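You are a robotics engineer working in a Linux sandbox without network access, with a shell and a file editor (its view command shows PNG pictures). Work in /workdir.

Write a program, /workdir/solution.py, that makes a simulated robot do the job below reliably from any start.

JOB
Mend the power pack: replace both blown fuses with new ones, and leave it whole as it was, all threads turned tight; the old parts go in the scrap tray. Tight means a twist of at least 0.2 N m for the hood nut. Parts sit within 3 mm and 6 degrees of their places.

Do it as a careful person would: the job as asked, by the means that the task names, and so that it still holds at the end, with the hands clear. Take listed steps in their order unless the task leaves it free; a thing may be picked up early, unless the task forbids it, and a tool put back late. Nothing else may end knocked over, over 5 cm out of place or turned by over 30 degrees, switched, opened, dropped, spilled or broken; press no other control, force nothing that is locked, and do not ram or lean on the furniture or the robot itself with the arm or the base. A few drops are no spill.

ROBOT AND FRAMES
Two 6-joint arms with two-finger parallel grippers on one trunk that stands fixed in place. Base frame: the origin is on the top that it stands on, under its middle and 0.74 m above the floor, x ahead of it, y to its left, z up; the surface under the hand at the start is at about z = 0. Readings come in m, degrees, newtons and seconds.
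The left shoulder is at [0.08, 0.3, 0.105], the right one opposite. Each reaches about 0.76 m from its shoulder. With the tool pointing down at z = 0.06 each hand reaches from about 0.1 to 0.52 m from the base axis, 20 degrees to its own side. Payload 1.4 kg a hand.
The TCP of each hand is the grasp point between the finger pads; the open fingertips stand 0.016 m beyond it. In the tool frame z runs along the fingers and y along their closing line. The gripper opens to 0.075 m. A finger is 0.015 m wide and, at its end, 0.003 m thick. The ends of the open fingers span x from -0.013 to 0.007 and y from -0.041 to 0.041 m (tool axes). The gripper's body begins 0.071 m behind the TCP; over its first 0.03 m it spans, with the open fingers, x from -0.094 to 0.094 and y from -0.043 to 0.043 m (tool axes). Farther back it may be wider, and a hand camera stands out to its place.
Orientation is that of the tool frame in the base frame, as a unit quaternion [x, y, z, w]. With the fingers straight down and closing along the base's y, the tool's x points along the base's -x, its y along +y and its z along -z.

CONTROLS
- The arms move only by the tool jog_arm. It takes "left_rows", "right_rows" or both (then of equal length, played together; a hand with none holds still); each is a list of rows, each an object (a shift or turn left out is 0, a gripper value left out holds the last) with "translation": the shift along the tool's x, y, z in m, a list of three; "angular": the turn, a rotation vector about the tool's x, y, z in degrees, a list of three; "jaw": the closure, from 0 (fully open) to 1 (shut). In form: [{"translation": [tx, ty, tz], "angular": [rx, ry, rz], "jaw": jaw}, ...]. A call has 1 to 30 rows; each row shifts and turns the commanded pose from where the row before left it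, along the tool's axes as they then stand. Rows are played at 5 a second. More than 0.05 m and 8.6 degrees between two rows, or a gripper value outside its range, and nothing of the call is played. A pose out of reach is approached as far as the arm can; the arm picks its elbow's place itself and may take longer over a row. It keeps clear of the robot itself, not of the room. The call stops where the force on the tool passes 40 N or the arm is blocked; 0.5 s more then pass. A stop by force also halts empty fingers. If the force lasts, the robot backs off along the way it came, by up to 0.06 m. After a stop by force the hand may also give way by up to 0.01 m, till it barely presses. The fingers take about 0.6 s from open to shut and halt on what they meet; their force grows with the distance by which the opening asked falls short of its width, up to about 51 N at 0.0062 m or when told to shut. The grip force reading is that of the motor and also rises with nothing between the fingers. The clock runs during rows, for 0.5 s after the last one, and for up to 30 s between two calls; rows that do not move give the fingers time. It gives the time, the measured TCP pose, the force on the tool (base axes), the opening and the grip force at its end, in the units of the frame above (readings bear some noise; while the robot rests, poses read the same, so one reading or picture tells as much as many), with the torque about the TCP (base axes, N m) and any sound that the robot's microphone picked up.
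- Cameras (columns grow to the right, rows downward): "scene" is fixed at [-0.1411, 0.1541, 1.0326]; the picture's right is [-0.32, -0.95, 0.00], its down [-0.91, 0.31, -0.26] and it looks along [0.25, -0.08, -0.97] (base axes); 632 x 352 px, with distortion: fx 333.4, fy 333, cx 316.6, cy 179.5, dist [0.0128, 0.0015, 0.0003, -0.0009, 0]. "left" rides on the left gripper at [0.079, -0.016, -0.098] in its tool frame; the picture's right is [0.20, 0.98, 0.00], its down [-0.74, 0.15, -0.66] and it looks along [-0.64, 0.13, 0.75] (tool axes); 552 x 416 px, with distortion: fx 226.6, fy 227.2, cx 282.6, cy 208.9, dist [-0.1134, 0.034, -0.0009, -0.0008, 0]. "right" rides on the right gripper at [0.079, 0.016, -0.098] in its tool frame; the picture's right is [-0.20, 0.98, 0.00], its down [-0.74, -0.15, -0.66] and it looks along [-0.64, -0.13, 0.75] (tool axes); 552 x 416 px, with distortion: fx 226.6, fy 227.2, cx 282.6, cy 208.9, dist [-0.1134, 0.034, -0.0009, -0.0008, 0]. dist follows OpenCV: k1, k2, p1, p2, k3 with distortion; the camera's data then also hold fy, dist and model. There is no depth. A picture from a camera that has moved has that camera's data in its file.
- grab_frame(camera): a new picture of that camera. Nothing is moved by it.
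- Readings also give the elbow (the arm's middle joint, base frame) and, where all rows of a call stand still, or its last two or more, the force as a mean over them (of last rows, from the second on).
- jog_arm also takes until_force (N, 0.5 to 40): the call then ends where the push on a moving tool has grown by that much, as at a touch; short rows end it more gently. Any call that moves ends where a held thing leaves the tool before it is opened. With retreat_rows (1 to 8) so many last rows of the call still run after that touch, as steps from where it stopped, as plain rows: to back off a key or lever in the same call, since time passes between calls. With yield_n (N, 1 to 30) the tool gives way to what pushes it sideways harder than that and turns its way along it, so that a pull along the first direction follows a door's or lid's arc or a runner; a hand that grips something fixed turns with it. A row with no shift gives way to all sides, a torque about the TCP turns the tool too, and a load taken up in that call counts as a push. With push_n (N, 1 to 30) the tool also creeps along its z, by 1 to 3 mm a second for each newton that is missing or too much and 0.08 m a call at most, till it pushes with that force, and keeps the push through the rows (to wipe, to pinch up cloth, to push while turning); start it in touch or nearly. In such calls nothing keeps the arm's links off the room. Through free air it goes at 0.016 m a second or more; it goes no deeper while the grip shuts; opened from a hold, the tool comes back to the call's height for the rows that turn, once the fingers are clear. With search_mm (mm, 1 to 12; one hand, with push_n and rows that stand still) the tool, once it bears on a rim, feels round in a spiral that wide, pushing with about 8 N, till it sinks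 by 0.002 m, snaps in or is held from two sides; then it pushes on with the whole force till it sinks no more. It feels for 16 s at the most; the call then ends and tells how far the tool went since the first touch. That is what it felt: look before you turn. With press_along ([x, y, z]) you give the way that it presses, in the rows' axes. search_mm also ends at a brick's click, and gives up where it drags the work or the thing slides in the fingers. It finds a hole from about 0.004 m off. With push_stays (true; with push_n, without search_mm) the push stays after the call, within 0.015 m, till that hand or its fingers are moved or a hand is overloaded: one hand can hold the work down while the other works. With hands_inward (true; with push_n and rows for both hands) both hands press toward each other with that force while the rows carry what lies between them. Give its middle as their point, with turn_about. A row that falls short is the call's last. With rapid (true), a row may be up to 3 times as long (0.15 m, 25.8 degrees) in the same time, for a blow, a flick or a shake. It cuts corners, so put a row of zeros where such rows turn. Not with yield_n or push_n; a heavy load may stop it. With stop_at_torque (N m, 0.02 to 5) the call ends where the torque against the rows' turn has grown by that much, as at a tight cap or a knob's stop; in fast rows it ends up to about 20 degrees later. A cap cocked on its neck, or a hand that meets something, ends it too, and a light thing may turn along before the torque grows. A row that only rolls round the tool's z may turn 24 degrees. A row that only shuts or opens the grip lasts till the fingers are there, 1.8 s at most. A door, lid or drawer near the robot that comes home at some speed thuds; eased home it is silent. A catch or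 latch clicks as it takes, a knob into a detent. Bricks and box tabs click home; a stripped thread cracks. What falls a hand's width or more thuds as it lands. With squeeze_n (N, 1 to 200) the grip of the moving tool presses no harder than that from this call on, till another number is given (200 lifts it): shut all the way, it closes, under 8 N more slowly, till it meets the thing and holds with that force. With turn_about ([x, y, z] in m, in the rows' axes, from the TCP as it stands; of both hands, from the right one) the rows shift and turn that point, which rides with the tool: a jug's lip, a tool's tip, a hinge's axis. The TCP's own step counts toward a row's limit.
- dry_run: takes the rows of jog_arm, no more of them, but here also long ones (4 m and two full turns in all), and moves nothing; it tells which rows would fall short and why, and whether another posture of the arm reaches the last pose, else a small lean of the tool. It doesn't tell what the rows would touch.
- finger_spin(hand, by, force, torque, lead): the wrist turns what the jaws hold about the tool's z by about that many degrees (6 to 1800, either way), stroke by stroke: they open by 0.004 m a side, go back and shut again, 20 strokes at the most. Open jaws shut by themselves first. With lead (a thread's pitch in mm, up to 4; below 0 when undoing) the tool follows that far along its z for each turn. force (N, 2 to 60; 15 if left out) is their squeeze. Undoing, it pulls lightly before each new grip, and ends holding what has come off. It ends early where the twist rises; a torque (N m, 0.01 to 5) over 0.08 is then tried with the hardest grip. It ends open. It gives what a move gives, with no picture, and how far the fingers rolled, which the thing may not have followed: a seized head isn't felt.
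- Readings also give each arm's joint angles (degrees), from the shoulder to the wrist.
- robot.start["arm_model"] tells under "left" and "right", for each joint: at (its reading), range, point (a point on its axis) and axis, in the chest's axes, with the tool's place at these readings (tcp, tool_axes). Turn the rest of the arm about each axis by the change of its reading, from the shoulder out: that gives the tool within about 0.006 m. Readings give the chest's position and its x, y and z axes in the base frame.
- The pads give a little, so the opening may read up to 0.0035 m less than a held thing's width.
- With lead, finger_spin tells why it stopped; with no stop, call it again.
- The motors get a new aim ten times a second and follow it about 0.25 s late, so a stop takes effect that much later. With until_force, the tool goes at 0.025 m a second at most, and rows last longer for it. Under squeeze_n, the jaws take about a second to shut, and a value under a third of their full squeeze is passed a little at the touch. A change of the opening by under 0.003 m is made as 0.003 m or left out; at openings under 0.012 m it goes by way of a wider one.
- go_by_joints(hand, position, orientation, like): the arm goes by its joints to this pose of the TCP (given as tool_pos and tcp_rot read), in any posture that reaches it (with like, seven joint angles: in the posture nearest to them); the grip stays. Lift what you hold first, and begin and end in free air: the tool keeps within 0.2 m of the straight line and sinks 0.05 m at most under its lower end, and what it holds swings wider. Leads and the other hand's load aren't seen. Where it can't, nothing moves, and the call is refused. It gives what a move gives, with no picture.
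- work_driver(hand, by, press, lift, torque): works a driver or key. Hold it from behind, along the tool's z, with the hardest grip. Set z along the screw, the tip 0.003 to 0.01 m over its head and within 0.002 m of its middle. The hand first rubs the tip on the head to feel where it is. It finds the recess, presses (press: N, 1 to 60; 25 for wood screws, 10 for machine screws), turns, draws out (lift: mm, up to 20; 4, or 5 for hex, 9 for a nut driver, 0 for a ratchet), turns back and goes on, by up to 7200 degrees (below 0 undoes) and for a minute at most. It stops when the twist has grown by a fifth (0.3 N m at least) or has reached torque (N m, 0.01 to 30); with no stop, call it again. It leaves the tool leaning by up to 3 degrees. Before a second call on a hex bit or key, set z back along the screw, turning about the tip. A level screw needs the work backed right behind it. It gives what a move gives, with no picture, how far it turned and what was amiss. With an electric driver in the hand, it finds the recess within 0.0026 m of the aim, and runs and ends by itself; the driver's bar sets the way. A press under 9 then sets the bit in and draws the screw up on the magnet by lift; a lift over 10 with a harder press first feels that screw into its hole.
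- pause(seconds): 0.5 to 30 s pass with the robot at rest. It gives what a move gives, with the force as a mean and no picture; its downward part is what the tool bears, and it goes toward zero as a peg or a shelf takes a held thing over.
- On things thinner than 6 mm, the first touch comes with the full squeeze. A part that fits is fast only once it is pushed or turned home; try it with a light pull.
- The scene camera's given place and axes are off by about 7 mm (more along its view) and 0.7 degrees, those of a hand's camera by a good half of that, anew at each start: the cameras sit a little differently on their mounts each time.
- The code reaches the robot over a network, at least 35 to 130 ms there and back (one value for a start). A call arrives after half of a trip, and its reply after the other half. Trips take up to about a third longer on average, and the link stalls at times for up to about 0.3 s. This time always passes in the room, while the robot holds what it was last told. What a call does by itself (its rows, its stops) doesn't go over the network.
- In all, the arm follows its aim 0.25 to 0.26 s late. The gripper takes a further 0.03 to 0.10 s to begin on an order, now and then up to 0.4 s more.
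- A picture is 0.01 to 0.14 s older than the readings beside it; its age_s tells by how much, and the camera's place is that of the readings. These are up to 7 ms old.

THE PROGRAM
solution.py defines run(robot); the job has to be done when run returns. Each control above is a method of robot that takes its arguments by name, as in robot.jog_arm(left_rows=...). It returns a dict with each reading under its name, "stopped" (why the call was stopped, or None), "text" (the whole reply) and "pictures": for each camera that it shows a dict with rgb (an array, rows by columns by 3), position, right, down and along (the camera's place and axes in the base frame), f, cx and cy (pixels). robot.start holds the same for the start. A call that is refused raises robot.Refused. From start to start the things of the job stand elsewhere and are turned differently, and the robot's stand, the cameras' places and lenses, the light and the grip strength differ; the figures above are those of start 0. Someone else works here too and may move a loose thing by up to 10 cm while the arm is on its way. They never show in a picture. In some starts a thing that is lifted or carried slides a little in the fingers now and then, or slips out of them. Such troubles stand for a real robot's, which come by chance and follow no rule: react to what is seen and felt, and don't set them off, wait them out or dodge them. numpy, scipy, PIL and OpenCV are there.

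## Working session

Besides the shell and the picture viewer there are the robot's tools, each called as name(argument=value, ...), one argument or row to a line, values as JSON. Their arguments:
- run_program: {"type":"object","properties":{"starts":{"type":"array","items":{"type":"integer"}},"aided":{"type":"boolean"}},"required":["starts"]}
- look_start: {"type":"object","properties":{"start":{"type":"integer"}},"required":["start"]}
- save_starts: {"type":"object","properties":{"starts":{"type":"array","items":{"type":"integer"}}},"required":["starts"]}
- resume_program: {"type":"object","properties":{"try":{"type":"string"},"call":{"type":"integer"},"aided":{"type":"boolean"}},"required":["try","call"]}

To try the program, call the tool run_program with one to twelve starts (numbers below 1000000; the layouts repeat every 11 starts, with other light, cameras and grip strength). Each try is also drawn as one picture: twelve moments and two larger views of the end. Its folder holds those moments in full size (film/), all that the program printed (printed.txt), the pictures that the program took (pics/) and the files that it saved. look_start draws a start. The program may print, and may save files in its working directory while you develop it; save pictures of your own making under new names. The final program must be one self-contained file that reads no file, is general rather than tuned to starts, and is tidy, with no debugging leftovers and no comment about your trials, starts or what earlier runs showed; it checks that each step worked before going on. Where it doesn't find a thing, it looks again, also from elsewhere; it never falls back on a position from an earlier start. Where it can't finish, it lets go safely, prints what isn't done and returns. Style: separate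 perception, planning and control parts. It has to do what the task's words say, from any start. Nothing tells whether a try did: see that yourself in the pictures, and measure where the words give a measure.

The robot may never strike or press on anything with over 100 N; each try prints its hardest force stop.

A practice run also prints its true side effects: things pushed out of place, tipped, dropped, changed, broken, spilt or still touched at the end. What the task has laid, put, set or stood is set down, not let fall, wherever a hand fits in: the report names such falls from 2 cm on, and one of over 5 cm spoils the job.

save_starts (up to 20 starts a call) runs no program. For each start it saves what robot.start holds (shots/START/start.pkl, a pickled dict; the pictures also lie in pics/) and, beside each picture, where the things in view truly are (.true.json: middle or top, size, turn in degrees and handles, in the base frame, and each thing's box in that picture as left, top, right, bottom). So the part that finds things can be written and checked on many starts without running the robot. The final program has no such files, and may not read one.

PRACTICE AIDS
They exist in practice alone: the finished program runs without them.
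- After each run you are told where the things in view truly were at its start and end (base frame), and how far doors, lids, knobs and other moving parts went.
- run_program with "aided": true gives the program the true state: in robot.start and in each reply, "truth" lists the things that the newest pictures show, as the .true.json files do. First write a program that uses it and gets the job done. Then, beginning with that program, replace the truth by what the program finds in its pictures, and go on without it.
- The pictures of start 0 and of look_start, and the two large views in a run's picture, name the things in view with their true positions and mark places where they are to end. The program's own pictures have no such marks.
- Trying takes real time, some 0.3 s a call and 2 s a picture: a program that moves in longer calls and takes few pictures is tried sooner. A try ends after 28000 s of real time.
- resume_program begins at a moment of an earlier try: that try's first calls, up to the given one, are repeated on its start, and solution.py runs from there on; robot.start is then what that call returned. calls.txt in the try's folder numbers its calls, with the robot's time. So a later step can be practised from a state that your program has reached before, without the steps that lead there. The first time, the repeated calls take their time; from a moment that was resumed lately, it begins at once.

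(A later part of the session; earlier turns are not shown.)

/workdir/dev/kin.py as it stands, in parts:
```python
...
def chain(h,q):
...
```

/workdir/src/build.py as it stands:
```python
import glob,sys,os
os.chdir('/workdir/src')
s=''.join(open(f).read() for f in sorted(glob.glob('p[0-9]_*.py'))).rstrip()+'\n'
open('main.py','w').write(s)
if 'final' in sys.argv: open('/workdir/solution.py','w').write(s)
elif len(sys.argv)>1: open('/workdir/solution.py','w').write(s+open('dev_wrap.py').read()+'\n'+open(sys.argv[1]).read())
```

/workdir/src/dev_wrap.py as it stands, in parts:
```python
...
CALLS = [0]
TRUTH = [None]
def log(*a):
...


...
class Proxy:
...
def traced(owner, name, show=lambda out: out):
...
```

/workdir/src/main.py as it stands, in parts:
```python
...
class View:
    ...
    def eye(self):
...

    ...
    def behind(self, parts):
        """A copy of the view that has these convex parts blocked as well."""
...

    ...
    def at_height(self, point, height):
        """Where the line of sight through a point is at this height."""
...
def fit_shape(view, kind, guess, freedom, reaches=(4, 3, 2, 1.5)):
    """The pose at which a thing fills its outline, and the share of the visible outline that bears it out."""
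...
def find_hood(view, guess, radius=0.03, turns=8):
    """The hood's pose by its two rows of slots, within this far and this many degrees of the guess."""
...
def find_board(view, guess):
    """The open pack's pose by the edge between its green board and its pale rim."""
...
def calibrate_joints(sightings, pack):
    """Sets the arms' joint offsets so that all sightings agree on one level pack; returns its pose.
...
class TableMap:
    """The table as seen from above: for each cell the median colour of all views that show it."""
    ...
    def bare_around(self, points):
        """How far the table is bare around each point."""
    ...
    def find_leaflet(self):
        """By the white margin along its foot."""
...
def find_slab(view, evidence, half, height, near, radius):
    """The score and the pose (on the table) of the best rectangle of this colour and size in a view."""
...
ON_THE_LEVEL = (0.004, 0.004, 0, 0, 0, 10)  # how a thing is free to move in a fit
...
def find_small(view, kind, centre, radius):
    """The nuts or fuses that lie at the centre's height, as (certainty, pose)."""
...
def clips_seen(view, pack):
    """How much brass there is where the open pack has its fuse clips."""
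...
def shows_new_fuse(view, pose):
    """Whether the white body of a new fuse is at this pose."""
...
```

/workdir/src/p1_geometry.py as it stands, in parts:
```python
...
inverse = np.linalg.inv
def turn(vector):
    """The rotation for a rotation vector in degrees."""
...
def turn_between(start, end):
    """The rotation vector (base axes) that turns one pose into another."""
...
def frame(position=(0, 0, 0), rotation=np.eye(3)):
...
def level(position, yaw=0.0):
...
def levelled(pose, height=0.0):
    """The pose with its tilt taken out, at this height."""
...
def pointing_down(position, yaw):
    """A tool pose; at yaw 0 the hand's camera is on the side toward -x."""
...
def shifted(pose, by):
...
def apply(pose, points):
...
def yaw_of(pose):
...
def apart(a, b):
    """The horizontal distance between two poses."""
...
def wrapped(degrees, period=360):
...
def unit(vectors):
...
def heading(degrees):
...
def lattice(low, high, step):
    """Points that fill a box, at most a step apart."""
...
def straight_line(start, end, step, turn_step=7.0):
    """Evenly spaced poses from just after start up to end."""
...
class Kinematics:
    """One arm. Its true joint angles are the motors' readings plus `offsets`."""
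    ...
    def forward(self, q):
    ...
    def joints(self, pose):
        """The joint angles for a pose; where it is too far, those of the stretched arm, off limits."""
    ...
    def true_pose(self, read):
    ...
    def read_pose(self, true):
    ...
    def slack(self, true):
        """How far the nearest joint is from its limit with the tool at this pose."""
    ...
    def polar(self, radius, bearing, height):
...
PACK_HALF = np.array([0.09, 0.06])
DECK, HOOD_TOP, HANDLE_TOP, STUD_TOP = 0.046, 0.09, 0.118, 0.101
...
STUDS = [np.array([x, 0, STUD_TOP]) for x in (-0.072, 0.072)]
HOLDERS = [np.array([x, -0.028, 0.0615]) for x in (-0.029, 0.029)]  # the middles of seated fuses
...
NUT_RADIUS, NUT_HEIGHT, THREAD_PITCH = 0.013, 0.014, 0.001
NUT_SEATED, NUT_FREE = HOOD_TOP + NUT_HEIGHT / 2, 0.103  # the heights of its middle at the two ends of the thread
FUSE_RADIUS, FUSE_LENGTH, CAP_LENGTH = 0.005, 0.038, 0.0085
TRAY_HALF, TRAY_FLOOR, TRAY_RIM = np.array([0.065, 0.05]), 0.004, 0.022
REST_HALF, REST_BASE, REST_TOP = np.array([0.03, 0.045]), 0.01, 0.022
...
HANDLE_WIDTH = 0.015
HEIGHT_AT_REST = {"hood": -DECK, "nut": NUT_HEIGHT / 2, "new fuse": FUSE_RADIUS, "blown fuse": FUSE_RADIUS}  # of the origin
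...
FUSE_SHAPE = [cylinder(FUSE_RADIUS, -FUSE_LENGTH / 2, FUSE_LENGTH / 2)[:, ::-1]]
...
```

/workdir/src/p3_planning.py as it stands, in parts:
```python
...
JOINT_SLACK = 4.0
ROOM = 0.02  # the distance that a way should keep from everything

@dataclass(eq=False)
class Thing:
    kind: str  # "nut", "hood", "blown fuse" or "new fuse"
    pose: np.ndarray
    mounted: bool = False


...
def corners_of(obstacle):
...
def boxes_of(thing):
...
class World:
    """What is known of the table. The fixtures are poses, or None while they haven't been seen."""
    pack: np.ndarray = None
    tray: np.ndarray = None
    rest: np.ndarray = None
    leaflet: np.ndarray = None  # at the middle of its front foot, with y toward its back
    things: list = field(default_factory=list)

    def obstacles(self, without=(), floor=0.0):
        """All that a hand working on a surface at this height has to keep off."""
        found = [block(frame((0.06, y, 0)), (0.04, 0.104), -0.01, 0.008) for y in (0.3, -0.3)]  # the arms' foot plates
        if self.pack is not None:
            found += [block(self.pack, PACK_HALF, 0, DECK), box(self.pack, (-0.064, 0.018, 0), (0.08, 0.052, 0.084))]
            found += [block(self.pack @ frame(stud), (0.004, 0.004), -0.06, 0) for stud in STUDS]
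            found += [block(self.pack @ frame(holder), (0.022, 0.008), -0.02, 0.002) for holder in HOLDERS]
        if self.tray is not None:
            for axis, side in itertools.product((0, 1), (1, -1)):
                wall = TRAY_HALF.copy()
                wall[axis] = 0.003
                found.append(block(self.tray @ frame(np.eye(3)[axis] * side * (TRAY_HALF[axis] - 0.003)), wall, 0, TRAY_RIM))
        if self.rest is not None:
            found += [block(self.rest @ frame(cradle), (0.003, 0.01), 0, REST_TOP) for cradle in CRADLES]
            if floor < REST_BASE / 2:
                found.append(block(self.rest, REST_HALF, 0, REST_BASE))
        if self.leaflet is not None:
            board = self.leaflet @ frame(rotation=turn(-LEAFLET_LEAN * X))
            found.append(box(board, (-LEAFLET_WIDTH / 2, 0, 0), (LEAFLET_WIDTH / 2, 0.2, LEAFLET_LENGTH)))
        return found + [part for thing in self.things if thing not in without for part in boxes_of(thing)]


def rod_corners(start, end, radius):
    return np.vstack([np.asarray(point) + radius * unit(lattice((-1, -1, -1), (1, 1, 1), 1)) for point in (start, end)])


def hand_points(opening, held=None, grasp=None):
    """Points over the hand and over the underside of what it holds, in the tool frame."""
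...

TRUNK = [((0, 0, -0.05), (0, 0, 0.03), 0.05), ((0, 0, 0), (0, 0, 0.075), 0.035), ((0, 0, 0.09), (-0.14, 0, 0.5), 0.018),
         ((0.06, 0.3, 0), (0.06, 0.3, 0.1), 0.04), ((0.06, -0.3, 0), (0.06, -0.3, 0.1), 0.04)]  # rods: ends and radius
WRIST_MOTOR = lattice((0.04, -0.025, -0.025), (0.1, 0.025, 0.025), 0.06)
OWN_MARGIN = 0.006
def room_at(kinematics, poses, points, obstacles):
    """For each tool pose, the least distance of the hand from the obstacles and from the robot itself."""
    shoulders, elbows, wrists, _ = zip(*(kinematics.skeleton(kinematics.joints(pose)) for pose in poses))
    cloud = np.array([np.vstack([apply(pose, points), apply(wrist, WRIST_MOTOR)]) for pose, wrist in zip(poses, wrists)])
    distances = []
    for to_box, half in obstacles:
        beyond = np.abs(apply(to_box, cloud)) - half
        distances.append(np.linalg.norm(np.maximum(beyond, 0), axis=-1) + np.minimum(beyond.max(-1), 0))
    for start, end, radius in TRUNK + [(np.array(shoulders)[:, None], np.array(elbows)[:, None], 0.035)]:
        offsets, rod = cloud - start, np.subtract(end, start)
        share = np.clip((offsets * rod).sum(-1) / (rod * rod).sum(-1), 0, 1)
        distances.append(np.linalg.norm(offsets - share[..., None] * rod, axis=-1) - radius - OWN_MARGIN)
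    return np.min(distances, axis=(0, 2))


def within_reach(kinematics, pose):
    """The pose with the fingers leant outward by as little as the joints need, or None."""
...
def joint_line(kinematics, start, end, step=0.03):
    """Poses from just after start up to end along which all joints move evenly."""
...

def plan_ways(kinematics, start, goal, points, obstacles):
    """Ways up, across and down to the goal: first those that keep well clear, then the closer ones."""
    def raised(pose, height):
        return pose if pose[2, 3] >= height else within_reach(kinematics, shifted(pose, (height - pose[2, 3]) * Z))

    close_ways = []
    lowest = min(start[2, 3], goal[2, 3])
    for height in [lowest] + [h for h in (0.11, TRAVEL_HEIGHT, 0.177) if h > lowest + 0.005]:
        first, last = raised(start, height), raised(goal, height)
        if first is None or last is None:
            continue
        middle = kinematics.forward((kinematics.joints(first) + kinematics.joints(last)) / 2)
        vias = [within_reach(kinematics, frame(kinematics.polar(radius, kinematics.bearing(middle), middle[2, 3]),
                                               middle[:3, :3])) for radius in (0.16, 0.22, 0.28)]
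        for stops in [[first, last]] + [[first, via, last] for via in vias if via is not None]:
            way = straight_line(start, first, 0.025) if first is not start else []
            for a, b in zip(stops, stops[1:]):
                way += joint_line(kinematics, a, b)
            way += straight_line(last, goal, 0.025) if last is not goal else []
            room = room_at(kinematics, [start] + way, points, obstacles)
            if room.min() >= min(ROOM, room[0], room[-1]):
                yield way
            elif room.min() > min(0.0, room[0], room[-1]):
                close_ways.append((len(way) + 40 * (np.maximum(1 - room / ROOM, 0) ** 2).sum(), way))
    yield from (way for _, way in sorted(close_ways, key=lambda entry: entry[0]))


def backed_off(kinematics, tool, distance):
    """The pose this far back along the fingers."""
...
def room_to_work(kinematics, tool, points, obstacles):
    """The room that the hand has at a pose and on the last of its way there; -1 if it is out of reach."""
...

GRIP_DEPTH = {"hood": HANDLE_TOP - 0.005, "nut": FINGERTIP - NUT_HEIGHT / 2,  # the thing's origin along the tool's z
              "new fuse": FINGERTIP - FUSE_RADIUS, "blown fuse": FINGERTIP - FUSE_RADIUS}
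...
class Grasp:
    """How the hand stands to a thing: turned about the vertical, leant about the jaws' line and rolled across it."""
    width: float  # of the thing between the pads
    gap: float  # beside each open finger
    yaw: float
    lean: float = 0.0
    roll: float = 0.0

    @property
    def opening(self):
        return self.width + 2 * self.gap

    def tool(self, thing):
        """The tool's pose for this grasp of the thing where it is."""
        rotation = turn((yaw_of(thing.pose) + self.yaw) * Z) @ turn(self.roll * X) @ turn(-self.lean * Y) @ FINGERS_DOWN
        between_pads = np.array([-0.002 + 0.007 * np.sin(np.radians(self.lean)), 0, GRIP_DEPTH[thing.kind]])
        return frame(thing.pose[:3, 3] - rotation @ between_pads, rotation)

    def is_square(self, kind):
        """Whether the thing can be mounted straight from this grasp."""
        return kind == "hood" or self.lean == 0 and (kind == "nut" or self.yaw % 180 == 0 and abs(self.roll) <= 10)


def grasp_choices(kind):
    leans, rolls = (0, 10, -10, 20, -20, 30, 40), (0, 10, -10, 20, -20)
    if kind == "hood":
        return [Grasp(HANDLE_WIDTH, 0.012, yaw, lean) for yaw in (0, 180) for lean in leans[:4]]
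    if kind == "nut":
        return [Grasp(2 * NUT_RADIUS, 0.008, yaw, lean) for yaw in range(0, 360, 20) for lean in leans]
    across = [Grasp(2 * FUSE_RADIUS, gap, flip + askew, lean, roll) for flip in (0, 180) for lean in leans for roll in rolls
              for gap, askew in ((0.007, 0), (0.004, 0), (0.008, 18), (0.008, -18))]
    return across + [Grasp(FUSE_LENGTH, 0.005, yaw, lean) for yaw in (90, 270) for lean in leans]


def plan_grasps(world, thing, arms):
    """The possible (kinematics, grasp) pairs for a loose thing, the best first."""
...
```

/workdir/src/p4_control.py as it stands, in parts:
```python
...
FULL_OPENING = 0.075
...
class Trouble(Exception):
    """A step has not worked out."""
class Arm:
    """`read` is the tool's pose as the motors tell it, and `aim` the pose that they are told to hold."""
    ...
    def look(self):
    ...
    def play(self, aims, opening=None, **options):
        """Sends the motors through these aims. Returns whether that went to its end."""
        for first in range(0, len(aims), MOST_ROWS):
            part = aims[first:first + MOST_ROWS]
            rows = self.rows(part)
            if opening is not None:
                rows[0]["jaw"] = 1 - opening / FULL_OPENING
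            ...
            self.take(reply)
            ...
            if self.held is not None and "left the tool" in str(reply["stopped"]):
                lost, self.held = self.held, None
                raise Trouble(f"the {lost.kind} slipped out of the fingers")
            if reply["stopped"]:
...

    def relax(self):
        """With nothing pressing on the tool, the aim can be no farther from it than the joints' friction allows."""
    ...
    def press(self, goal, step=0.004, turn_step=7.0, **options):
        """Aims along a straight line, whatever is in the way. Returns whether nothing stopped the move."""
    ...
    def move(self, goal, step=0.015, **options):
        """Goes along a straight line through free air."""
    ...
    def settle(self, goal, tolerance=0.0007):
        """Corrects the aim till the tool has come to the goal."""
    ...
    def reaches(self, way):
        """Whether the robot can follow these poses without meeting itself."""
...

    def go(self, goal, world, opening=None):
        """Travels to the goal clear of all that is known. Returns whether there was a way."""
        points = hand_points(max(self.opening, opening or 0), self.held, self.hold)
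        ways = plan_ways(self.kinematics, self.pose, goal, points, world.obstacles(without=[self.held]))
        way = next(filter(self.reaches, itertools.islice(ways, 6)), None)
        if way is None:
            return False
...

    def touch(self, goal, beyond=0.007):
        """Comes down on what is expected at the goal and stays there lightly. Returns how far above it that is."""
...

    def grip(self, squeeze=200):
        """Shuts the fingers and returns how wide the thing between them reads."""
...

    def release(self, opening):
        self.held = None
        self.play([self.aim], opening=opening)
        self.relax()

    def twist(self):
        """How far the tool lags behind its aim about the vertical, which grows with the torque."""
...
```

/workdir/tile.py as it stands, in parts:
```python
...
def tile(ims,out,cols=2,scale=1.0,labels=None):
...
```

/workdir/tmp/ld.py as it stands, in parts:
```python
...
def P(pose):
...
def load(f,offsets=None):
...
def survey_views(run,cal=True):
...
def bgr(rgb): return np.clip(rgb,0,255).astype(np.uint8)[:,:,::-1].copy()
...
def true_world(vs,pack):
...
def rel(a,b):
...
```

```bash
cd /workdir/src && python3 - <<'E'
s=open('p3_planning.py').read()
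def rep(a,b):
    global s
    assert s.count(a)==1,(s.count(a),a)
    s=s.replace(a,b)
rep('''    pose: np.ndarray
    mounted: bool = False
''','''    pose: np.ndarray
    place: str = None  # "pack" (mounted), "hand" or the surface that it lies on; None while that isn't known
''')
rep('''@dataclass
class World:''','''def distance_to(points, obstacles):
    """Each point's distance from the nearest obstacle; below zero inside one."""
    beyond = np.array([np.abs(apply(to_box, points)) - half for to_box, half in obstacles])
    return (np.linalg.norm(np.maximum(beyond, 0), axis=-1) + np.minimum(beyond.max(-1), 0)).min(0)


TRUNK = [((0, 0, -0.05), (0, 0, 0.03), 0.05), ((0, 0, 0), (0, 0, 0.075), 0.035), ((0, 0, 0.09), (-0.14, 0, 0.5), 0.018),
         ((0.06, 0.3, 0), (0.06, 0.3, 0.1), 0.04), ((0.06, -0.3, 0), (0.06, -0.3, 0.1), 0.04)]  # rods: ends and radius


@dataclass
class World:''')
rep('''TRUNK = [((0, 0, -0.05), (0, 0, 0.03), 0.05), ((0, 0, 0), (0, 0, 0.075), 0.035), ((0, 0, 0.09), (-0.14, 0, 0.5), 0.018),
         ((0.06, 0.3, 0), (0.06, 0.3, 0.1), 0.04), ((0.06, -0.3, 0), (0.06, -0.3, 0.1), 0.04)]  # rods: ends and radius
WRIST_MOTOR''','WRIST_MOTOR')
rep('''    things: list = field(default_factory=list)
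''','''    table: TableMap = None
    things: list = field(default_factory=list)

    def all(self, kind):
        return [thing for thing in self.things if thing.kind == kind]
''')
rep('''        return found + [part for thing in self.things if thing not in without for part in boxes_of(thing)]


def rod_corners(start, end, radius):
    return np.vstack([np.asarray(point) + radius * unit(lattice((-1, -1, -1), (1, 1, 1), 1)) for point in (start, end)])
''','''        return found + [part for thing in self.things if thing.place and thing not in without for part in boxes_of(thing)]

    def screens(self, height=0.0):
        """The corners of all that is tall enough to hide things lying at this height."""
        ball = unit(lattice((-1, -1, -1), (1, 1, 1), 1))
        rods = [np.vstack([start + radius * ball, end + radius * ball]) for start, end, radius in TRUNK]
        small = self.all("nut") + self.all("new fuse") + self.all("blown fuse")
        return rods + [corners for corners in map(corners_of, self.obstacles(small)) if corners[:, 2].max() > height + 0.03]

    def surfaces(self):
        """Where a loose thing can lie, as {name: (pose, half size)}, the highest first."""
        hood, = self.all("hood")
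        tops = {"hood": (hood.pose if hood.place in ("pack", "table") else None, HOOD_TOP, PACK_HALF),
                "board": (self.pack if hood.place != "pack" else None, DECK, PACK_HALF),
                "rest": (self.rest, REST_BASE, REST_HALF), "tray": (self.tray, TRAY_FLOOR, TRAY_HALF),
                "table": (np.eye(4), 0.0, np.array([0.6, 0.7]))}
        return {name: (shifted(pose, height * Z), half) for name, (pose, height, half) in tops.items() if pose is not None}

    def locate(self, view, kind, near, radius):
        """The nuts or fuses that a view shows within this radius of a pose, as (certainty, pose, surface)."""
        surfaces = {name: (shifted(top, HEIGHT_AT_REST[kind] * Z), half) for name, (top, half) in self.surfaces().items()}

        def surface_hit(point):
            return next((name for name, (top, half) in surfaces.items()
                         if (np.abs(apply(inverse(top), view.at_height(point, top[2, 3]))[:2]) < half).all()), None)

        found = []
        for name, (top, half) in surfaces.items():
            size = np.linalg.norm(half)
            if apart(top, near) < radius + size:
                centre, reach = (top, size) if size < radius else (levelled(near, top[2, 3]), radius)
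                seen = find_small(view.behind(self.screens(top[2, 3] - HEIGHT_AT_REST[kind])), kind, centre[:3, 3], reach)
                found += [(certainty, pose, name) for certainty, pose in seen
                          if surface_hit(pose[:3, 3]) == name and apart(pose, near) < radius]
        return found
''')
rep('''    distances = []
    for to_box, half in obstacles:
        beyond = np.abs(apply(to_box, cloud)) - half
        distances.append(np.linalg.norm(np.maximum(beyond, 0), axis=-1) + np.minimum(beyond.max(-1), 0))
''','''    distances = [distance_to(cloud, obstacles)]
''')
rep('''        middle = kinematics.forward((kinematics.joints(first) + kinematics.joints(last)) / 2)
        vias = [within_reach(kinematics, frame(kinematics.polar(radius, kinematics.bearing(middle), middle[2, 3]),
                                               middle[:3, :3])) for radius in (0.16, 0.22, 0.28)]
        for stops in [[first, last]] + [[first, via, last] for via in vias if via is not None]:
''','''        for stops in itertools.chain([[first, last]], ([first, via, last] for via in vias(kinematics, first, last))):
''')
rep('''def plan_ways(''','''def vias(kinematics, first, last):
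    """Poses to pass on a detour: nearer to the arm's foot or farther out, with the hand turning earlier or later."""
    for (swung, spun), radius in itertools.product(((0.5, 0.5), (0.7, 1), (0.3, 0), (0.5, 1), (0.5, 0)), (0.16, 0.22, 0.28)):
        shares = np.array([swung] * 5 + [spun])
        middle = kinematics.forward((1 - shares) * kinematics.joints(first) + shares * kinematics.joints(last))
        via = within_reach(kinematics, frame(kinematics.polar(radius, kinematics.bearing(middle), middle[2, 3]), middle[:3, :3]))
        if via is not None:
            yield via


def plan_ways(''')
rep('''    def is_square(self, kind):''','''    def hold(self, thing, tool):
        """The thing's pose in the tool frame once the fingers have shut on it; its x or y points to the hand's camera."""
        seen = inverse(tool) @ thing.pose
        pitch = np.degrees(np.arctan2(-seen[0, 2], -seen[2, 2]))
        spin = 0 if thing.kind == "nut" else 90 * round(self.yaw / 90) % (360 if thing.kind == "hood" else 180)
        flip = 180 * (thing.kind == "hood")
        return frame(seen[:3, 3] * [1, 0, 1], turn(pitch * Y) @ turn(180 * X) @ turn((flip - spin) * Z))

    def is_square(self, kind):''')
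rep('''        return [Grasp(HANDLE_WIDTH, 0.012, yaw, lean) for yaw in (0, 180) for lean in leans[:4]]''',
    '''        return [Grasp(HANDLE_WIDTH, 0.012, yaw, lean) for yaw in (0, 180) for lean in (-HOOD_LEAN, 0, HOOD_LEAN, 2 * HOOD_LEAN)]''')
rep('''        return kind == "hood" or self.lean == 0 and (kind == "nut" or self.yaw % 180 == 0 and abs(self.roll) <= 10)
''','''        if kind == "hood":
            return self.lean >= HOOD_LEAN
        return self.lean == 0 and (kind == "nut" or self.yaw % 180 == 0 and abs(self.roll) <= 10)
''')
rep('''GRIP_DEPTH = {''','''HOOD_LEAN = 12  # without it the wrist couldn't lift the hood clear of the studs
GRIP_DEPTH = {''')
s=s.rstrip()+'''


def facing(kinematics, pose):
    """The pose, or the same turned half round, whichever has its x toward the arm's foot."""
    return pose if (kinematics.base - pose[:3, 3])[:2] @ pose[:2, 0] > 0 else pose @ level((0, 0, 0), 180)


def plan_set_downs(world, kinematics, thing, hold, opening, places):
    """Tool poses that put the held thing at one of these (cost, pose) places, the best first."""
    points, obstacles = hand_points(opening), world.obstacles(without=[thing])
    ranked = []
    for cost, place in places:
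        tool = place @ inverse(hold)
        tool = shifted(tool, -min(0.0, apply(tool, points)[:, 2].min() - place[2, 3] + HEIGHT_AT_REST[thing.kind]) * Z)
        room = room_to_work(kinematics, tool, points, obstacles)
        if room > 0:
            ranked.append((cost + 60 * max(0.0, 1 - room / ROOM) + 0.1 * abs(kinematics.joints(tool)[5]), tool))
    return [tool for _, tool in sorted(ranked, key=lambda entry: entry[0])]


def table_places(world, thing, arms):
    """Bare places on the table for a thing that all these arms can get at, as (cost, pose)."""
    to_box, half = boxes_of(thing)[0]
    underside = apply(inverse(thing.pose) @ inverse(to_box), lattice(-half, half * [1, 1, -1], 0.02))
    spots = lattice((-0.1, -0.6, HEIGHT_AT_REST[thing.kind]), (0.4, 0.6, HEIGHT_AT_REST[thing.kind]), 0.02)
    radii = np.array([np.linalg.norm((spots - kinematics.base)[:, :2], axis=1) for kinematics in arms])
    costs = 2000 * ((radii - 0.21) ** 2).sum(0) + 50 * np.linalg.norm((spots - thing.pose[:3, 3])[:, :2], axis=1)
    near = (radii.max(0) < 0.4) & (radii.min(0) > 0.14)
    obstacles, places = world.obstacles(without=[thing]), []
    for yaw in range(0, 360, 30):
        footprints = spots[near, None] + apply(level((0, 0, 0), yaw), underside)
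        clear = np.minimum(world.table.bare_around(footprints), distance_to(footprints, obstacles)).min(1)
        crowding = 100 * np.maximum(1 - clear / 0.08, 0) ** 2
        places += [(cost, level(spot, yaw)) for cost, spot in zip((costs[near] + crowding)[clear > 0.012], spots[near][clear > 0.012])]
    return sorted(places, key=lambda place: place[0])[:240]


def tray_places(world, thing):
    """Places in the tray for a blown fuse, as (cost, pose)."""
    obstacles = world.obstacles(without=[thing])
    poses = [world.tray @ level((x, 0, TRAY_FLOOR + FUSE_RADIUS), yaw) for x in (-0.022, 0, 0.022) for yaw in range(0, 360, 30)]
    clearances = [distance_to(apply(pose, FUSE_SHAPE[0]), obstacles).min() for pose in poses]
    off_centre = [10 * (apart(pose, world.tray) < 0.01) for pose in poses]
    return [(cost + 40 * max(0.0, 1 - clear / ROOM), pose) for cost, clear, pose in zip(off_centre, clearances, poses) if clear > 0.004]


def stroke_range(kinematics, nut):
    """The lowest and the highest yaw to which the hand can turn about a mounted nut."""
    middle = kinematics.bearing(nut.pose)

    def fits(yaw):
        return kinematics.slack(pointing_down(nut.pose[:3, 3] + 0.015 * Z, yaw)) > JOINT_SLACK

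    return [middle + side * next(by for by in range(0, 121, 5) if by == 120 or not fits(middle + side * (by + 10))) for side in (-1, 1)]


# ---- where to look from --------------------------------------------------------------

LOOKOUT_HEIGHT = 0.16
HOME = (-15, 0.2, 0)  # the bearing toward the other arm, the radius and the hand's spin
TOUR = [HOME, (30, 0.21, 0), (105, 0.18, -65), (70, 0.21, 0), (70, 0.21, 90)]


def station(kinematics, bearing, radius, spin):
    sign = kinematics.sign
    return within_reach(kinematics, pointing_down(kinematics.polar(radius, -sign * bearing, LOOKOUT_HEIGHT), -sign * (bearing + spin)))


def pack_lookouts(kinematics, pack):
    """Poses over the nearer half of the pack that differ as much as they can."""
    stud = min((apply(pack, stud) for stud in STUDS), key=lambda point: np.linalg.norm(point - kinematics.base))
    for share, spin in ((0.5, 65), (1, 0), (0.5, -65)):
        at = levelled(shifted(pack, share * (stud - pack[:3, 3])), LOOKOUT_HEIGHT)
        yield within_reach(kinematics, pointing_down(at[:3, 3], kinematics.bearing(at) - kinematics.sign * spin))


def lookouts(arms, near):
    """(kinematics, pose) pairs from which to search the table, beginning near a pose."""
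    rings = [(bearing, 0.19) for bearing in range(-60, 136, 32)] + [(bearing, 0.29) for bearing in range(36, 111, 24)]
    pairs = [(kinematics, station(kinematics, bearing, radius, spin))
             for kinematics in arms for bearing, radius in rings for spin in (0, -75, 75)]
    pairs = [(kinematics, pose) for kinematics, pose in pairs if pose is not None]
    chosen = []
    while pairs:  # a pose like one that was used already comes later
        costs = [apart(pose, near) + 0.1 * sum(apart(pose, used) < 0.03 for _, used in chosen)
                 + 0.05 * (bool(chosen) and kinematics is not chosen[-1][0]) for kinematics, pose in pairs]
        chosen.append(pairs.pop(int(np.argmin(costs))))
        yield chosen[-1]
'''
open('p3_planning.py','w').write(s)

s=open('p4_control.py').read()
rep('''    def go(self, goal, world, opening=None):
        """Travels to the goal clear of all that is known. Returns whether there was a way."""''','''    def go(self, goal, world, opening=None, then=()):
        """Travels to the goal clear of all that is known, if there is a way and it can go on from there through `then`."""''')
rep('''        way = next(filter(self.reaches, itertools.islice(ways, 6)), None)
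''','''        way = next((way for way in itertools.islice(ways, 4) if self.reaches(way + list(then))), None)
''')
rep('''    def touch(self''','''    def leave_start(self):
        """Swings out to the side before drawing back, since something tall may stand right under the hand."""
        kinematics = self.kinematics
        swung = kinematics.joints(self.pose)
        swung[0] = min(-kinematics.sign * kinematics.bearing(self.pose), HOME[0])
        self.release(0.02)
        self.play(joint_line(kinematics, self.pose, kinematics.forward(swung)))
        self.move(station(kinematics, swung[0], *HOME[1:]), step=0.02)

    def back_off(self, distance):
        goal = backed_off(self.kinematics, self.pose, distance)
        if goal is not None:
            self.move(goal, step=0.01)

    def touch(self''')
rep('''    def release(self, opening):
        self.held = None
''','''    def carry(self, thing, hold):
        self.held, self.hold = thing, hold
        thing.place, thing.pose = "hand", self.pose @ hold

    def release(self, opening, place=None):
        """Opens the fingers; what they held is then at this place."""
        if self.held is not None:
            self.held.place, self.held = place, None
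''')
rep('''                lost, self.held = self.held, None
''','''                lost = self.held
                lost.place = self.held = None
''')
rep('''    def twist(self):''','''    def heard(self, sound):
        """Whether there was such a sound since this was last asked."""
        sounds, self.sounds = self.sounds, []
        return any(sound in text for text in sounds)

    def twist(self):''')
s=s.rstrip()+'''


def check_width(arm, width, what):
    """The pads give a little, so a thing reads somewhat thinner than it is."""
    if not width - 0.004 < arm.opening < width + 0.0015:
        raise Trouble(f"the fingers didn't shut on the {what}")


class NutWork:
    """Turns a nut on its stud, stroke by stroke. The nut's pose follows the thread."""

    OPENING, SQUEEZE, DEPTH = 0.04, 30, 0.012
    TIGHT_LAG = 2.6  # beyond the lag of free turning; the wrist gives about 7 degrees per N m

    def __init__(self, arm, nut):
        self.arm, self.nut = arm, nut
        self.low, self.high = stroke_range(arm.kinematics, nut)
        self.axis, self.height = nut.pose[:2, 3].copy(), nut.pose[2, 3]
        self.hold = frame(self.DEPTH * Z, turn(180 * X))

    @property
    def yaw(self):
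        middle = (self.low + self.high) / 2
        return middle + wrapped(yaw_of(self.arm.pose @ FINGERS_DOWN_POSE) - middle)

    def tool(self, yaw, above=0.0):
        return level((*self.axis, self.height + above), yaw + 180) @ inverse(self.hold)

    def swing(self, to, above, **options):
        yaws = np.linspace(self.yaw, to, 2 + int(abs(to - self.yaw) / 18))[1:]
        return self.arm.play([self.arm.kinematics.read_pose(self.tool(yaw, above)) for yaw in yaws], rapid=True, **options)

    def stroke(self, to, above=0.0, **options):
        """Turns the gripped nut. Returns by how many turns, and whether that went to its end."""
        start = self.yaw
        done = self.swing(to, above, **options)
        turns = (self.yaw - start) / 360
        self.height = np.clip(self.height + turns * THREAD_PITCH, NUT_SEATED, NUT_FREE)
        self.nut.pose = level((*self.axis, self.height))
        return abs(turns), done

    def regrip(self, yaw, squeeze):
        self.arm.release(self.OPENING, "pack")
        self.hold = frame(self.DEPTH * Z, turn(180 * X))
        self.swing(yaw, 0.001)
        self.arm.settle(self.tool(yaw, 0.001), tolerance=0.0012)
        self.arm.grip(squeeze)
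        check_width(self.arm, 2 * NUT_RADIUS, "nut")

    def comes_up(self):
        """Pulls lightly at the gripped nut."""
        start = self.arm.pose
        self.arm.press(shifted(start, 0.011 * Z))
        if self.arm.pose[2, 3] - start[2, 3] > 0.0055:
            return True
        self.arm.press(start)
        return False

    def undo(self):
        """Ends with the nut in the fingers, just over the stud."""
        turned_by = 0.0
        while turned_by < 10:
            self.regrip(self.low, self.SQUEEZE)
            turned_by += self.stroke(self.high, 0.001)[0]
            if self.height > NUT_FREE - 0.001 and self.comes_up():
                return self.arm.carry(self.nut, self.hold)
        raise Trouble("the nut doesn't come off")

    def start_thread(self):
        """Sets the held nut over the stud's tip, feeling around for it if it doesn't drop on at once."""
        arm, yaw, stud = self.arm, self.yaw, self.axis
        self.hold = arm.hold
        rings = [(0, 0)] + [(0.0013, angle) for angle in range(0, 360, 60)] + [(0.0026, angle) for angle in range(0, 360, 30)]
        for radius, angle in rings:
            self.axis = stud + radius * heading(angle)[:2]
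            arm.settle(self.tool(yaw, 0.009), tolerance=0.0005)
            arm.press(self.tool(yaw, -0.005), step=0.003)
            if arm.pose[2, 3] < self.tool(yaw, 0.0025)[2, 3]:
                self.axis = (stud + self.axis) / 2
                arm.held, self.nut.place = None, "pack"
                return
            arm.move(self.tool(yaw, 0.009))
        raise Trouble("the nut doesn't go onto its stud")

    def tighten(self, free_lag):
        """Turns the nut on in small steps with the hardest grip. Returns whether that made it tight."""
        self.regrip(self.yaw + 30 * ((self.high - self.yaw) // 30), 200)
        start, most = self.yaw, 0.0
        for step in range(1, 17):
            self.arm.press(self.tool(start - 4 * step))
            most = max(most, -self.arm.twist() - free_lag)
            if most > self.TIGHT_LAG or step > 8 and most < 0.8:
                break
        return most > 0.75 * self.TIGHT_LAG

    def do_up(self):
        """Runs the gripped nut down and tightens it. Returns how many turns that took."""
        turned_by, lags = 0.0, []
        while turned_by < 9:
            turns, free = self.stroke(self.low, -0.003 if turned_by < 1.5 else -0.0005, stop_at_torque=0.15)
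            turned_by += turns
            lag = -self.arm.twist()
            if free and lag < 1.5 + min(lags, default=lag):
                lags.append(lag)
            elif self.tighten(np.median(lags or [0.6])):
                self.arm.release(self.OPENING)
                return turned_by
            self.regrip(self.high, self.SQUEEZE)
        raise Trouble("the nut doesn't get tight")


class ClipWork:
    """Takes a fuse out of its clips or puts one in. The seat's x points to the hand's camera."""

    OPENING = 0.02
    HOLD = frame((-0.002, 0, GRIP_DEPTH["new fuse"]), turn(180 * X))

    def __init__(self, arm, seat):
        self.arm, self.seat = arm, seat

    def tool(self, along=0.0, up=0.0, lean=0.0):
        hold = self.HOLD if self.arm.held is None else self.arm.hold
        return self.seat @ frame((along, 0, up), turn(lean * Y)) @ inverse(hold)

    def rise(self):
        """How far the hand is above where it holds a seated fuse."""
        return self.arm.pose[2, 3] - self.tool()[2, 3]

    def pull(self, fuse):
        arm = self.arm
        arm.move(self.tool(), step=0.005)
        arm.settle(self.tool(), tolerance=0.001)
        arm.grip()
        check_width(arm, 2 * FUSE_RADIUS, fuse.kind)
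        hold = frame((inverse(arm.pose) @ self.seat)[:3, 3] * [1, 0, 1], turn(180 * X))
        for up in (0.028, 0.038, 0.048):
            arm.press(within_reach(arm.kinematics, self.tool(up=up)), step=0.005)
            if self.rise() > up - 0.008:
                check_width(arm, 2 * FUSE_RADIUS, fuse.kind)
                arm.relax()
                return arm.carry(fuse, hold)
        arm.press(self.tool())
        raise Trouble("the fuse doesn't come out")

    def ready(self):
        """The pose from which a held fuse goes in."""
        return self.tool(-0.0025, 0.014, 9)

    def push_in(self):
        """Dips the near end into its clip, slides it against the end stop, levels the fuse and presses it home."""
        arm = self.arm
        arm.press(self.tool(-0.0025, 0.005, 9), step=0.003)
        arm.press(self.tool(0.006, 0.004, 9), step=0.003)
        arm.press(self.tool(0.005, 0.001), step=0.003, turn_step=3)
        arm.heard("snap")
        for depth in (0.022, 0.032):
            arm.press(self.tool(0.002, -depth))
            arm.press(self.tool(0, -0.002), step=0.01)
            if arm.heard("snap") and self.rise() < 0.004 or self.rise() < 0.001:
                return True
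        arm.move(self.ready(), step=0.005)
        return False
'''
s=s.replace('yaw_of(self.arm.pose @ FINGERS_DOWN_POSE)','yaw_of(self.arm.pose) - 180')
open('p4_control.py','w').write(s)
E
cat > p5_job.py <<'E'
# ======================================================================================
# The job
# ======================================================================================

ATTEMPTS = 5
SURE = 0.42  # the certainty from which a sighting of a nut or a fuse counts


class Job:
    def __init__(self, robot):
        self.arms = [Arm(robot, side) for side in ("left", "right")]
        self.world = World()
        self.views = []  # of the first look round
        self.tours = 0
        self.hood = Thing("hood", np.eye(4))
        self.nuts, self.blown, self.new = ([Thing(kind, np.eye(4)) for _ in range(2)] for kind in ("nut", "blown fuse", "new fuse"))
        self.world.things = [self.hood, *self.nuts, *self.blown, *self.new]

    def steps(self):
        """All that is to be done, as (what, how, with which things)."""
        def twice(what, how):
            return [(what.format(which), how, index) for index, which in enumerate(("first", "second"))]

        return [("draw the hands back", self.draw_back), ("find the pack", self.find_pack), ("find the tray and the new fuses", self.map_table),
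                *twice("take the {} nut off", self.remove_nut), ("take the hood off", self.remove_hood),
                *twice("put the {} blown fuse in the tray", self.scrap_fuse), *twice("fit the {} new fuse", self.fit_fuse),
                ("put the hood back", self.fit_hood), *twice("screw the {} nut tight", self.fit_nut)]

    # ---- moving ----------------------------------------------------------------------

    def arm_of(self, kinematics):
        return next(arm for arm in self.arms if arm.kinematics is kinematics)

    def arm_near(self, pose):
        return min(self.arms, key=lambda arm: apart(pose, frame(arm.kinematics.base)))

    def withdraw(self, arm):
        home = station(arm.kinematics, *HOME)
        if apart(arm.pose, home) > 0.03 and not arm.go(home, self.world):
            raise Trouble(f"the {arm.side} hand finds no way back")

    def try_to_go(self, arm, goal, opening=None, then=()):
        """Takes one hand to a goal, with the other one out of its way. Returns whether there was a way."""
        if goal is None:
            return False
        self.withdraw(next(other for other in self.arms if other is not arm))
        return arm.go(goal, self.world, opening, then)

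    def hover(self, arm, tool, height, opening=None):
        """Takes a hand to above a pose on the pack."""
        if not self.try_to_go(arm, within_reach(arm.kinematics, shifted(tool, height * Z)), opening):
            raise Trouble(f"the {arm.side} hand finds no way to the pack")

    def draw_back(self):
        for arm in self.arms:
            arm.leave_start()

    # ---- looking ---------------------------------------------------------------------

    def find_pack(self):
        """Looks round, finds the pack and measures the joints' offsets on it."""
        shots, sightings = [], []
        aside = (0, 12, -12, 22, -22)[self.tours % 5]
        self.tours += 1
        for arm, (bearing, radius, spin) in itertools.product(self.arms, TOUR):
            if self.try_to_go(arm, station(arm.kinematics, bearing + aside / 2, radius, spin - aside), FULL_OPENING):
                shots.append((arm, arm.read, arm.look()))
        pack = find_pack([view for _, _, view in shots])
        if pack is None:
            raise Trouble("the pack is not in sight")
        self.note_closed_pack(pack)
        for arm in reversed(self.arms):
            for pose in pack_lookouts(arm.kinematics, pack):
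                if self.try_to_go(arm, pose):
                    shots.append((arm, arm.read, arm.look()))
                    hood = find_hood(shots[-1][2], pack, radius=0.05)
                    if hood is not None:
                        sightings.append((arm.kinematics, arm.read, inverse(hood) @ arm.pose))
            if sum(kinematics is arm.kinematics for kinematics, _, _ in sightings) < 2:
                raise Trouble(f"the {arm.side} camera doesn't make out the hood")
        pack = calibrate_joints(sightings, pack)
        self.note_closed_pack(pack if pack[:2, 1] @ pack[:2, 3] > 0 else pack @ level((0, 0, 0), 180))
        for arm, read, view in shots:
            view.pose = arm.kinematics.true_pose(read) @ arm.mount
        self.views = [view for _, _, view in shots]

    def note_closed_pack(self, pose):
        self.world.pack = self.hood.pose = levelled(pose)
        self.hood.place = "pack"
        for nut, stud in zip(self.nuts, STUDS):
            nut.pose, nut.place = levelled(self.hood.pose @ frame(stud), NUT_SEATED), "pack"

    def map_table(self):
        world = self.world
        views = [view.behind(world.screens()) for view in self.views]
        world.table = TableMap(views)
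        world.leaflet = world.table.find_leaflet()
        views = [view.behind(world.screens()) for view in self.views]
        score, rest = max((find_slab(view, woodenness, REST_HALF, REST_BASE, view.eye, 0.2) for view in views), key=lambda found: found[0])
        world.rest = rest if score > 0.72 else None
        if not self.sees_tray(self.views):
            self.search(world.pack, "tray", self.sees_tray)
        for fuse in self.new:
            fuse.pose = world.pack
            if not self.sees(fuse, self.views):
                self.search_for(fuse)

    def sees_tray(self, views):
        """Notes where these views show the tray, if they do. What lies in it has moved with it."""
        world = self.world
        score, tray = max((find_slab(view.behind(world.screens()), redness, TRAY_HALF, TRAY_RIM / 2, view.eye, 0.22) for view in views),
                          key=lambda found: found[0])
        if score < 0.5:
            return False
        if world.tray is not None:
            tray = level(tray[:3, 3], yaw_of(world.tray) + wrapped(yaw_of(tray) - yaw_of(world.tray), 180))
            for thing in world.things:
                if thing.place == "tray":
                    thing.pose = tray @ inverse(world.tray) @ thing.pose
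        world.tray = tray
        return True

    def sees(self, thing, views, radius=None):
        """Notes where these views show a loose thing, if they do: anywhere, or within a radius of where it was."""
        if thing.kind == "hood":
            return self.sees_loose_hood(views[0], radius)
        others = [other for other in self.world.all(thing.kind) if other is not thing and other.place]
        found = [(certainty - (0 if radius is None else apart(pose, thing.pose)), pose, surface) for view in views
                 for certainty, pose, surface in self.world.locate(view, thing.kind, view.pose if radius is None else thing.pose, radius or 0.28)
                 if certainty > SURE and all(apart(pose, other.pose) > 0.014 for other in others)]
        if not found:
            return False
        _, pose, thing.place = max(found, key=lambda entry: entry[0])
        turned_by = 0 if thing.kind == "nut" else wrapped(yaw_of(pose) - yaw_of(thing.pose), 180)
        thing.pose = level(pose[:3, 3], yaw_of(thing.pose) + turned_by)
        return True

    def sees_loose_hood(self, view, radius):
        guess = levelled(self.hood.pose, HEIGHT_AT_REST["hood"])
        pose = find_hood(view, guess)
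        if pose is None:
            pose = find_hood(view, guess if radius else level((*view.eye[:2], guess[2, 3]), yaw_of(guess)), radius=0.14, turns=46)
        if pose is not None:
            self.hood.pose, self.hood.place = levelled(pose, guess[2, 3]), "table"
        return pose is not None

    def search(self, near, what, sees):
        """Looks over the table with both hands' cameras, beginning near a pose, till a view shows what is sought."""
        for kinematics, pose in lookouts([arm.kinematics for arm in self.arms], near):
            arm = self.arm_of(kinematics)
            if self.try_to_go(arm, pose) and sees([arm.look()]):
                return
        raise Trouble(f"the {what} is nowhere to be seen")

    def search_for(self, thing):
        thing.place = None
        self.search(thing.pose, thing.kind, lambda views: self.sees(thing, views))

    def look_at_pack(self, arm):
        """A view, and the pose in it of the mounted hood or else of the open pack, as this arm has it here."""
        for by in (0, 0.015 * Z, 0.02 * X, -0.04 * X):
            if np.any(by):
                arm.move(within_reach(arm.kinematics, shifted(arm.pose, by)))
            view = arm.look()
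            if self.hood.place == "pack":
                pose = find_hood(view, self.hood.pose, radius=0.02, turns=4)
            else:
                pose = find_board(view, self.world.pack)
            if pose is not None:
                self.world.pack = levelled(pose)
                self.hood.pose = levelled(pose) if self.hood.place == "pack" else self.hood.pose
                return view, pose
        raise Trouble(f"the {arm.side} camera doesn't make out the pack")

    def slide_of_held(self, arm, view):
        """Measures where the held thing is in the fingers. Returns by how much that has changed."""
        thing = arm.held
        if thing.kind == "hood":
            pose = find_hood(view, thing.pose, radius=0.015, turns=4)
        else:
            along_pads = np.abs(arm.hold[0, :3].round())
            pose, share = fit_shape(view, thing.kind, thing.pose, (*0.003 * along_pads, 0, 0, 0))
            pose = pose if share > 0.35 else None
        if pose is None:
            return np.inf
        slide = np.linalg.norm(pose[:3, 3] - thing.pose[:3, 3])
        arm.carry(thing, inverse(arm.pose) @ pose)
        return slide

    # ---- picking up and setting down -------------------------------------------------

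    def approach(self, thing, arms):
        """Takes a hand to just short of a loose thing, for the best grasp that can be reached."""
        for some in (arms, [arm for arm in self.arms if arm not in arms]):
            for _, _, kinematics, grasp in plan_grasps(self.world, thing, [arm.kinematics for arm in some])[:30]:
                arm, tool = self.arm_of(kinematics), grasp.tool(thing)
                if self.try_to_go(arm, backed_off(kinematics, tool, 0.05), grasp.opening, then=[tool]):
                    return arm, grasp
        raise Trouble(f"no hand gets at the {thing.kind}")

    def close_in(self, arm, grasp, thing):
        """Comes down on a thing in stages, looking at each. Returns whether it is still where the grasp was planned."""
        planned = thing.pose
        for distance in (0.025, 0.01, None):
            if not self.sees(thing, [arm.look()], 0.13):
                thing.place = None
                return False
            if np.linalg.norm(thing.pose[:3, 3] - planned[:3, 3]) > 0.009 or np.linalg.norm(turn_between(planned, thing.pose)) > 15:
                return False
            if distance is not None:
                goal = grasp.tool(thing) @ frame(-distance * Z)
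                arm.move(goal, step=0.008)
                arm.settle(goal)
        return True

    def pick_up(self, thing, arms):
        """Picks up a loose thing, with one of these arms if they can. Returns the arm and the grasp."""
        for _ in range(ATTEMPTS):
            if thing.place is None:
                self.search_for(thing)
            arm, grasp = self.approach(thing, arms)
            if self.close_in(arm, grasp, thing):
                break
            arm.back_off(0.04)
        else:
            raise Trouble(f"the {thing.kind} isn't where it was seen")
        tool = grasp.tool(thing)
        if thing.kind == "hood":
            arm.move(tool)
        else:
            thing.pose = shifted(thing.pose, (arm.touch(tool) - grasp.standoff) * Z)
        arm.grip(NutWork.SQUEEZE if thing.kind == "nut" else 200)
        check_width(arm, grasp.width, thing.kind)
        arm.carry(thing, grasp.hold(thing, arm.pose))
        self.slide_of_held(arm, arm.look())
        arm.back_off(0.04)
        return arm, grasp

    def set_down(self, arm, places, surface, still_there=lambda: True):
        """Sets the held thing down at the best of these places, unless a last look from above speaks against it."""
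        thing = arm.held
        opening = arm.opening + 0.012
        for tool in plan_set_downs(self.world, arm.kinematics, thing, arm.hold, opening, places)[:30]:
            if self.try_to_go(arm, backed_off(arm.kinematics, tool, 0.05), then=[tool]):
                break
        else:
            raise Trouble(f"there is no place for the {thing.kind}")
        if not still_there():
            return
        arm.move(shifted(tool, 0.012 * Z))
        if arm.touch(tool) > 0.008:
            raise Trouble(f"something is in the way of the {thing.kind}")
        arm.release(opening, surface)
        thing.pose = levelled(thing.pose, self.world.surfaces()[surface][0][2, 3] + HEIGHT_AT_REST[thing.kind])
        arm.back_off(0.05)
        if not self.sees(thing, [arm.look()], 0.13):
            self.search_for(thing)

    def park(self, arm, taker=None):
        """Sets the held thing down on the table, within reach of the arm that is to take it from there."""
        self.set_down(arm, table_places(self.world, arm.held, {arm.kinematics, (taker or arm).kinematics}), "table")

    def fetch(self, thing, arms, square=True):
        """Gets a loose thing into one of these hands, by way of the table if the first grasp won't do. Returns the arm."""
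        for _ in range(ATTEMPTS):
            arm = next((arm for arm in self.arms if arm.held is thing), None)
            if arm is None:
                arm, grasp = self.pick_up(thing, arms)
                arm.is_square = grasp.is_square(thing.kind)
            if arm in arms and (arm.is_square or not square):
                return arm
            self.park(arm, arm if arm in arms else arms[0])
        raise Trouble(f"there is no good grasp of the {thing.kind}")

    def put_aside(self, thing, arm):
        while thing.place != "table":
            self.park(self.fetch(thing, [arm], square=False))

    # ---- taking the pack apart -------------------------------------------------------

    def remove_nut(self, index):
        nut = self.nuts[index]
        arm = self.arm_near(self.world.pack @ frame(STUDS[index]))
        if nut.place == "pack":
            work = NutWork(arm, nut)
            yaw = arm.kinematics.bearing(nut.pose)
            self.hover(arm, work.tool(yaw), 0.025, work.OPENING)
            view, hood = self.look_at_pack(arm)
            pose, share = fit_shape(view, "nut", hood @ frame(STUDS[index] + (work.height - STUD_TOP) * Z), ON_THE_LEVEL)
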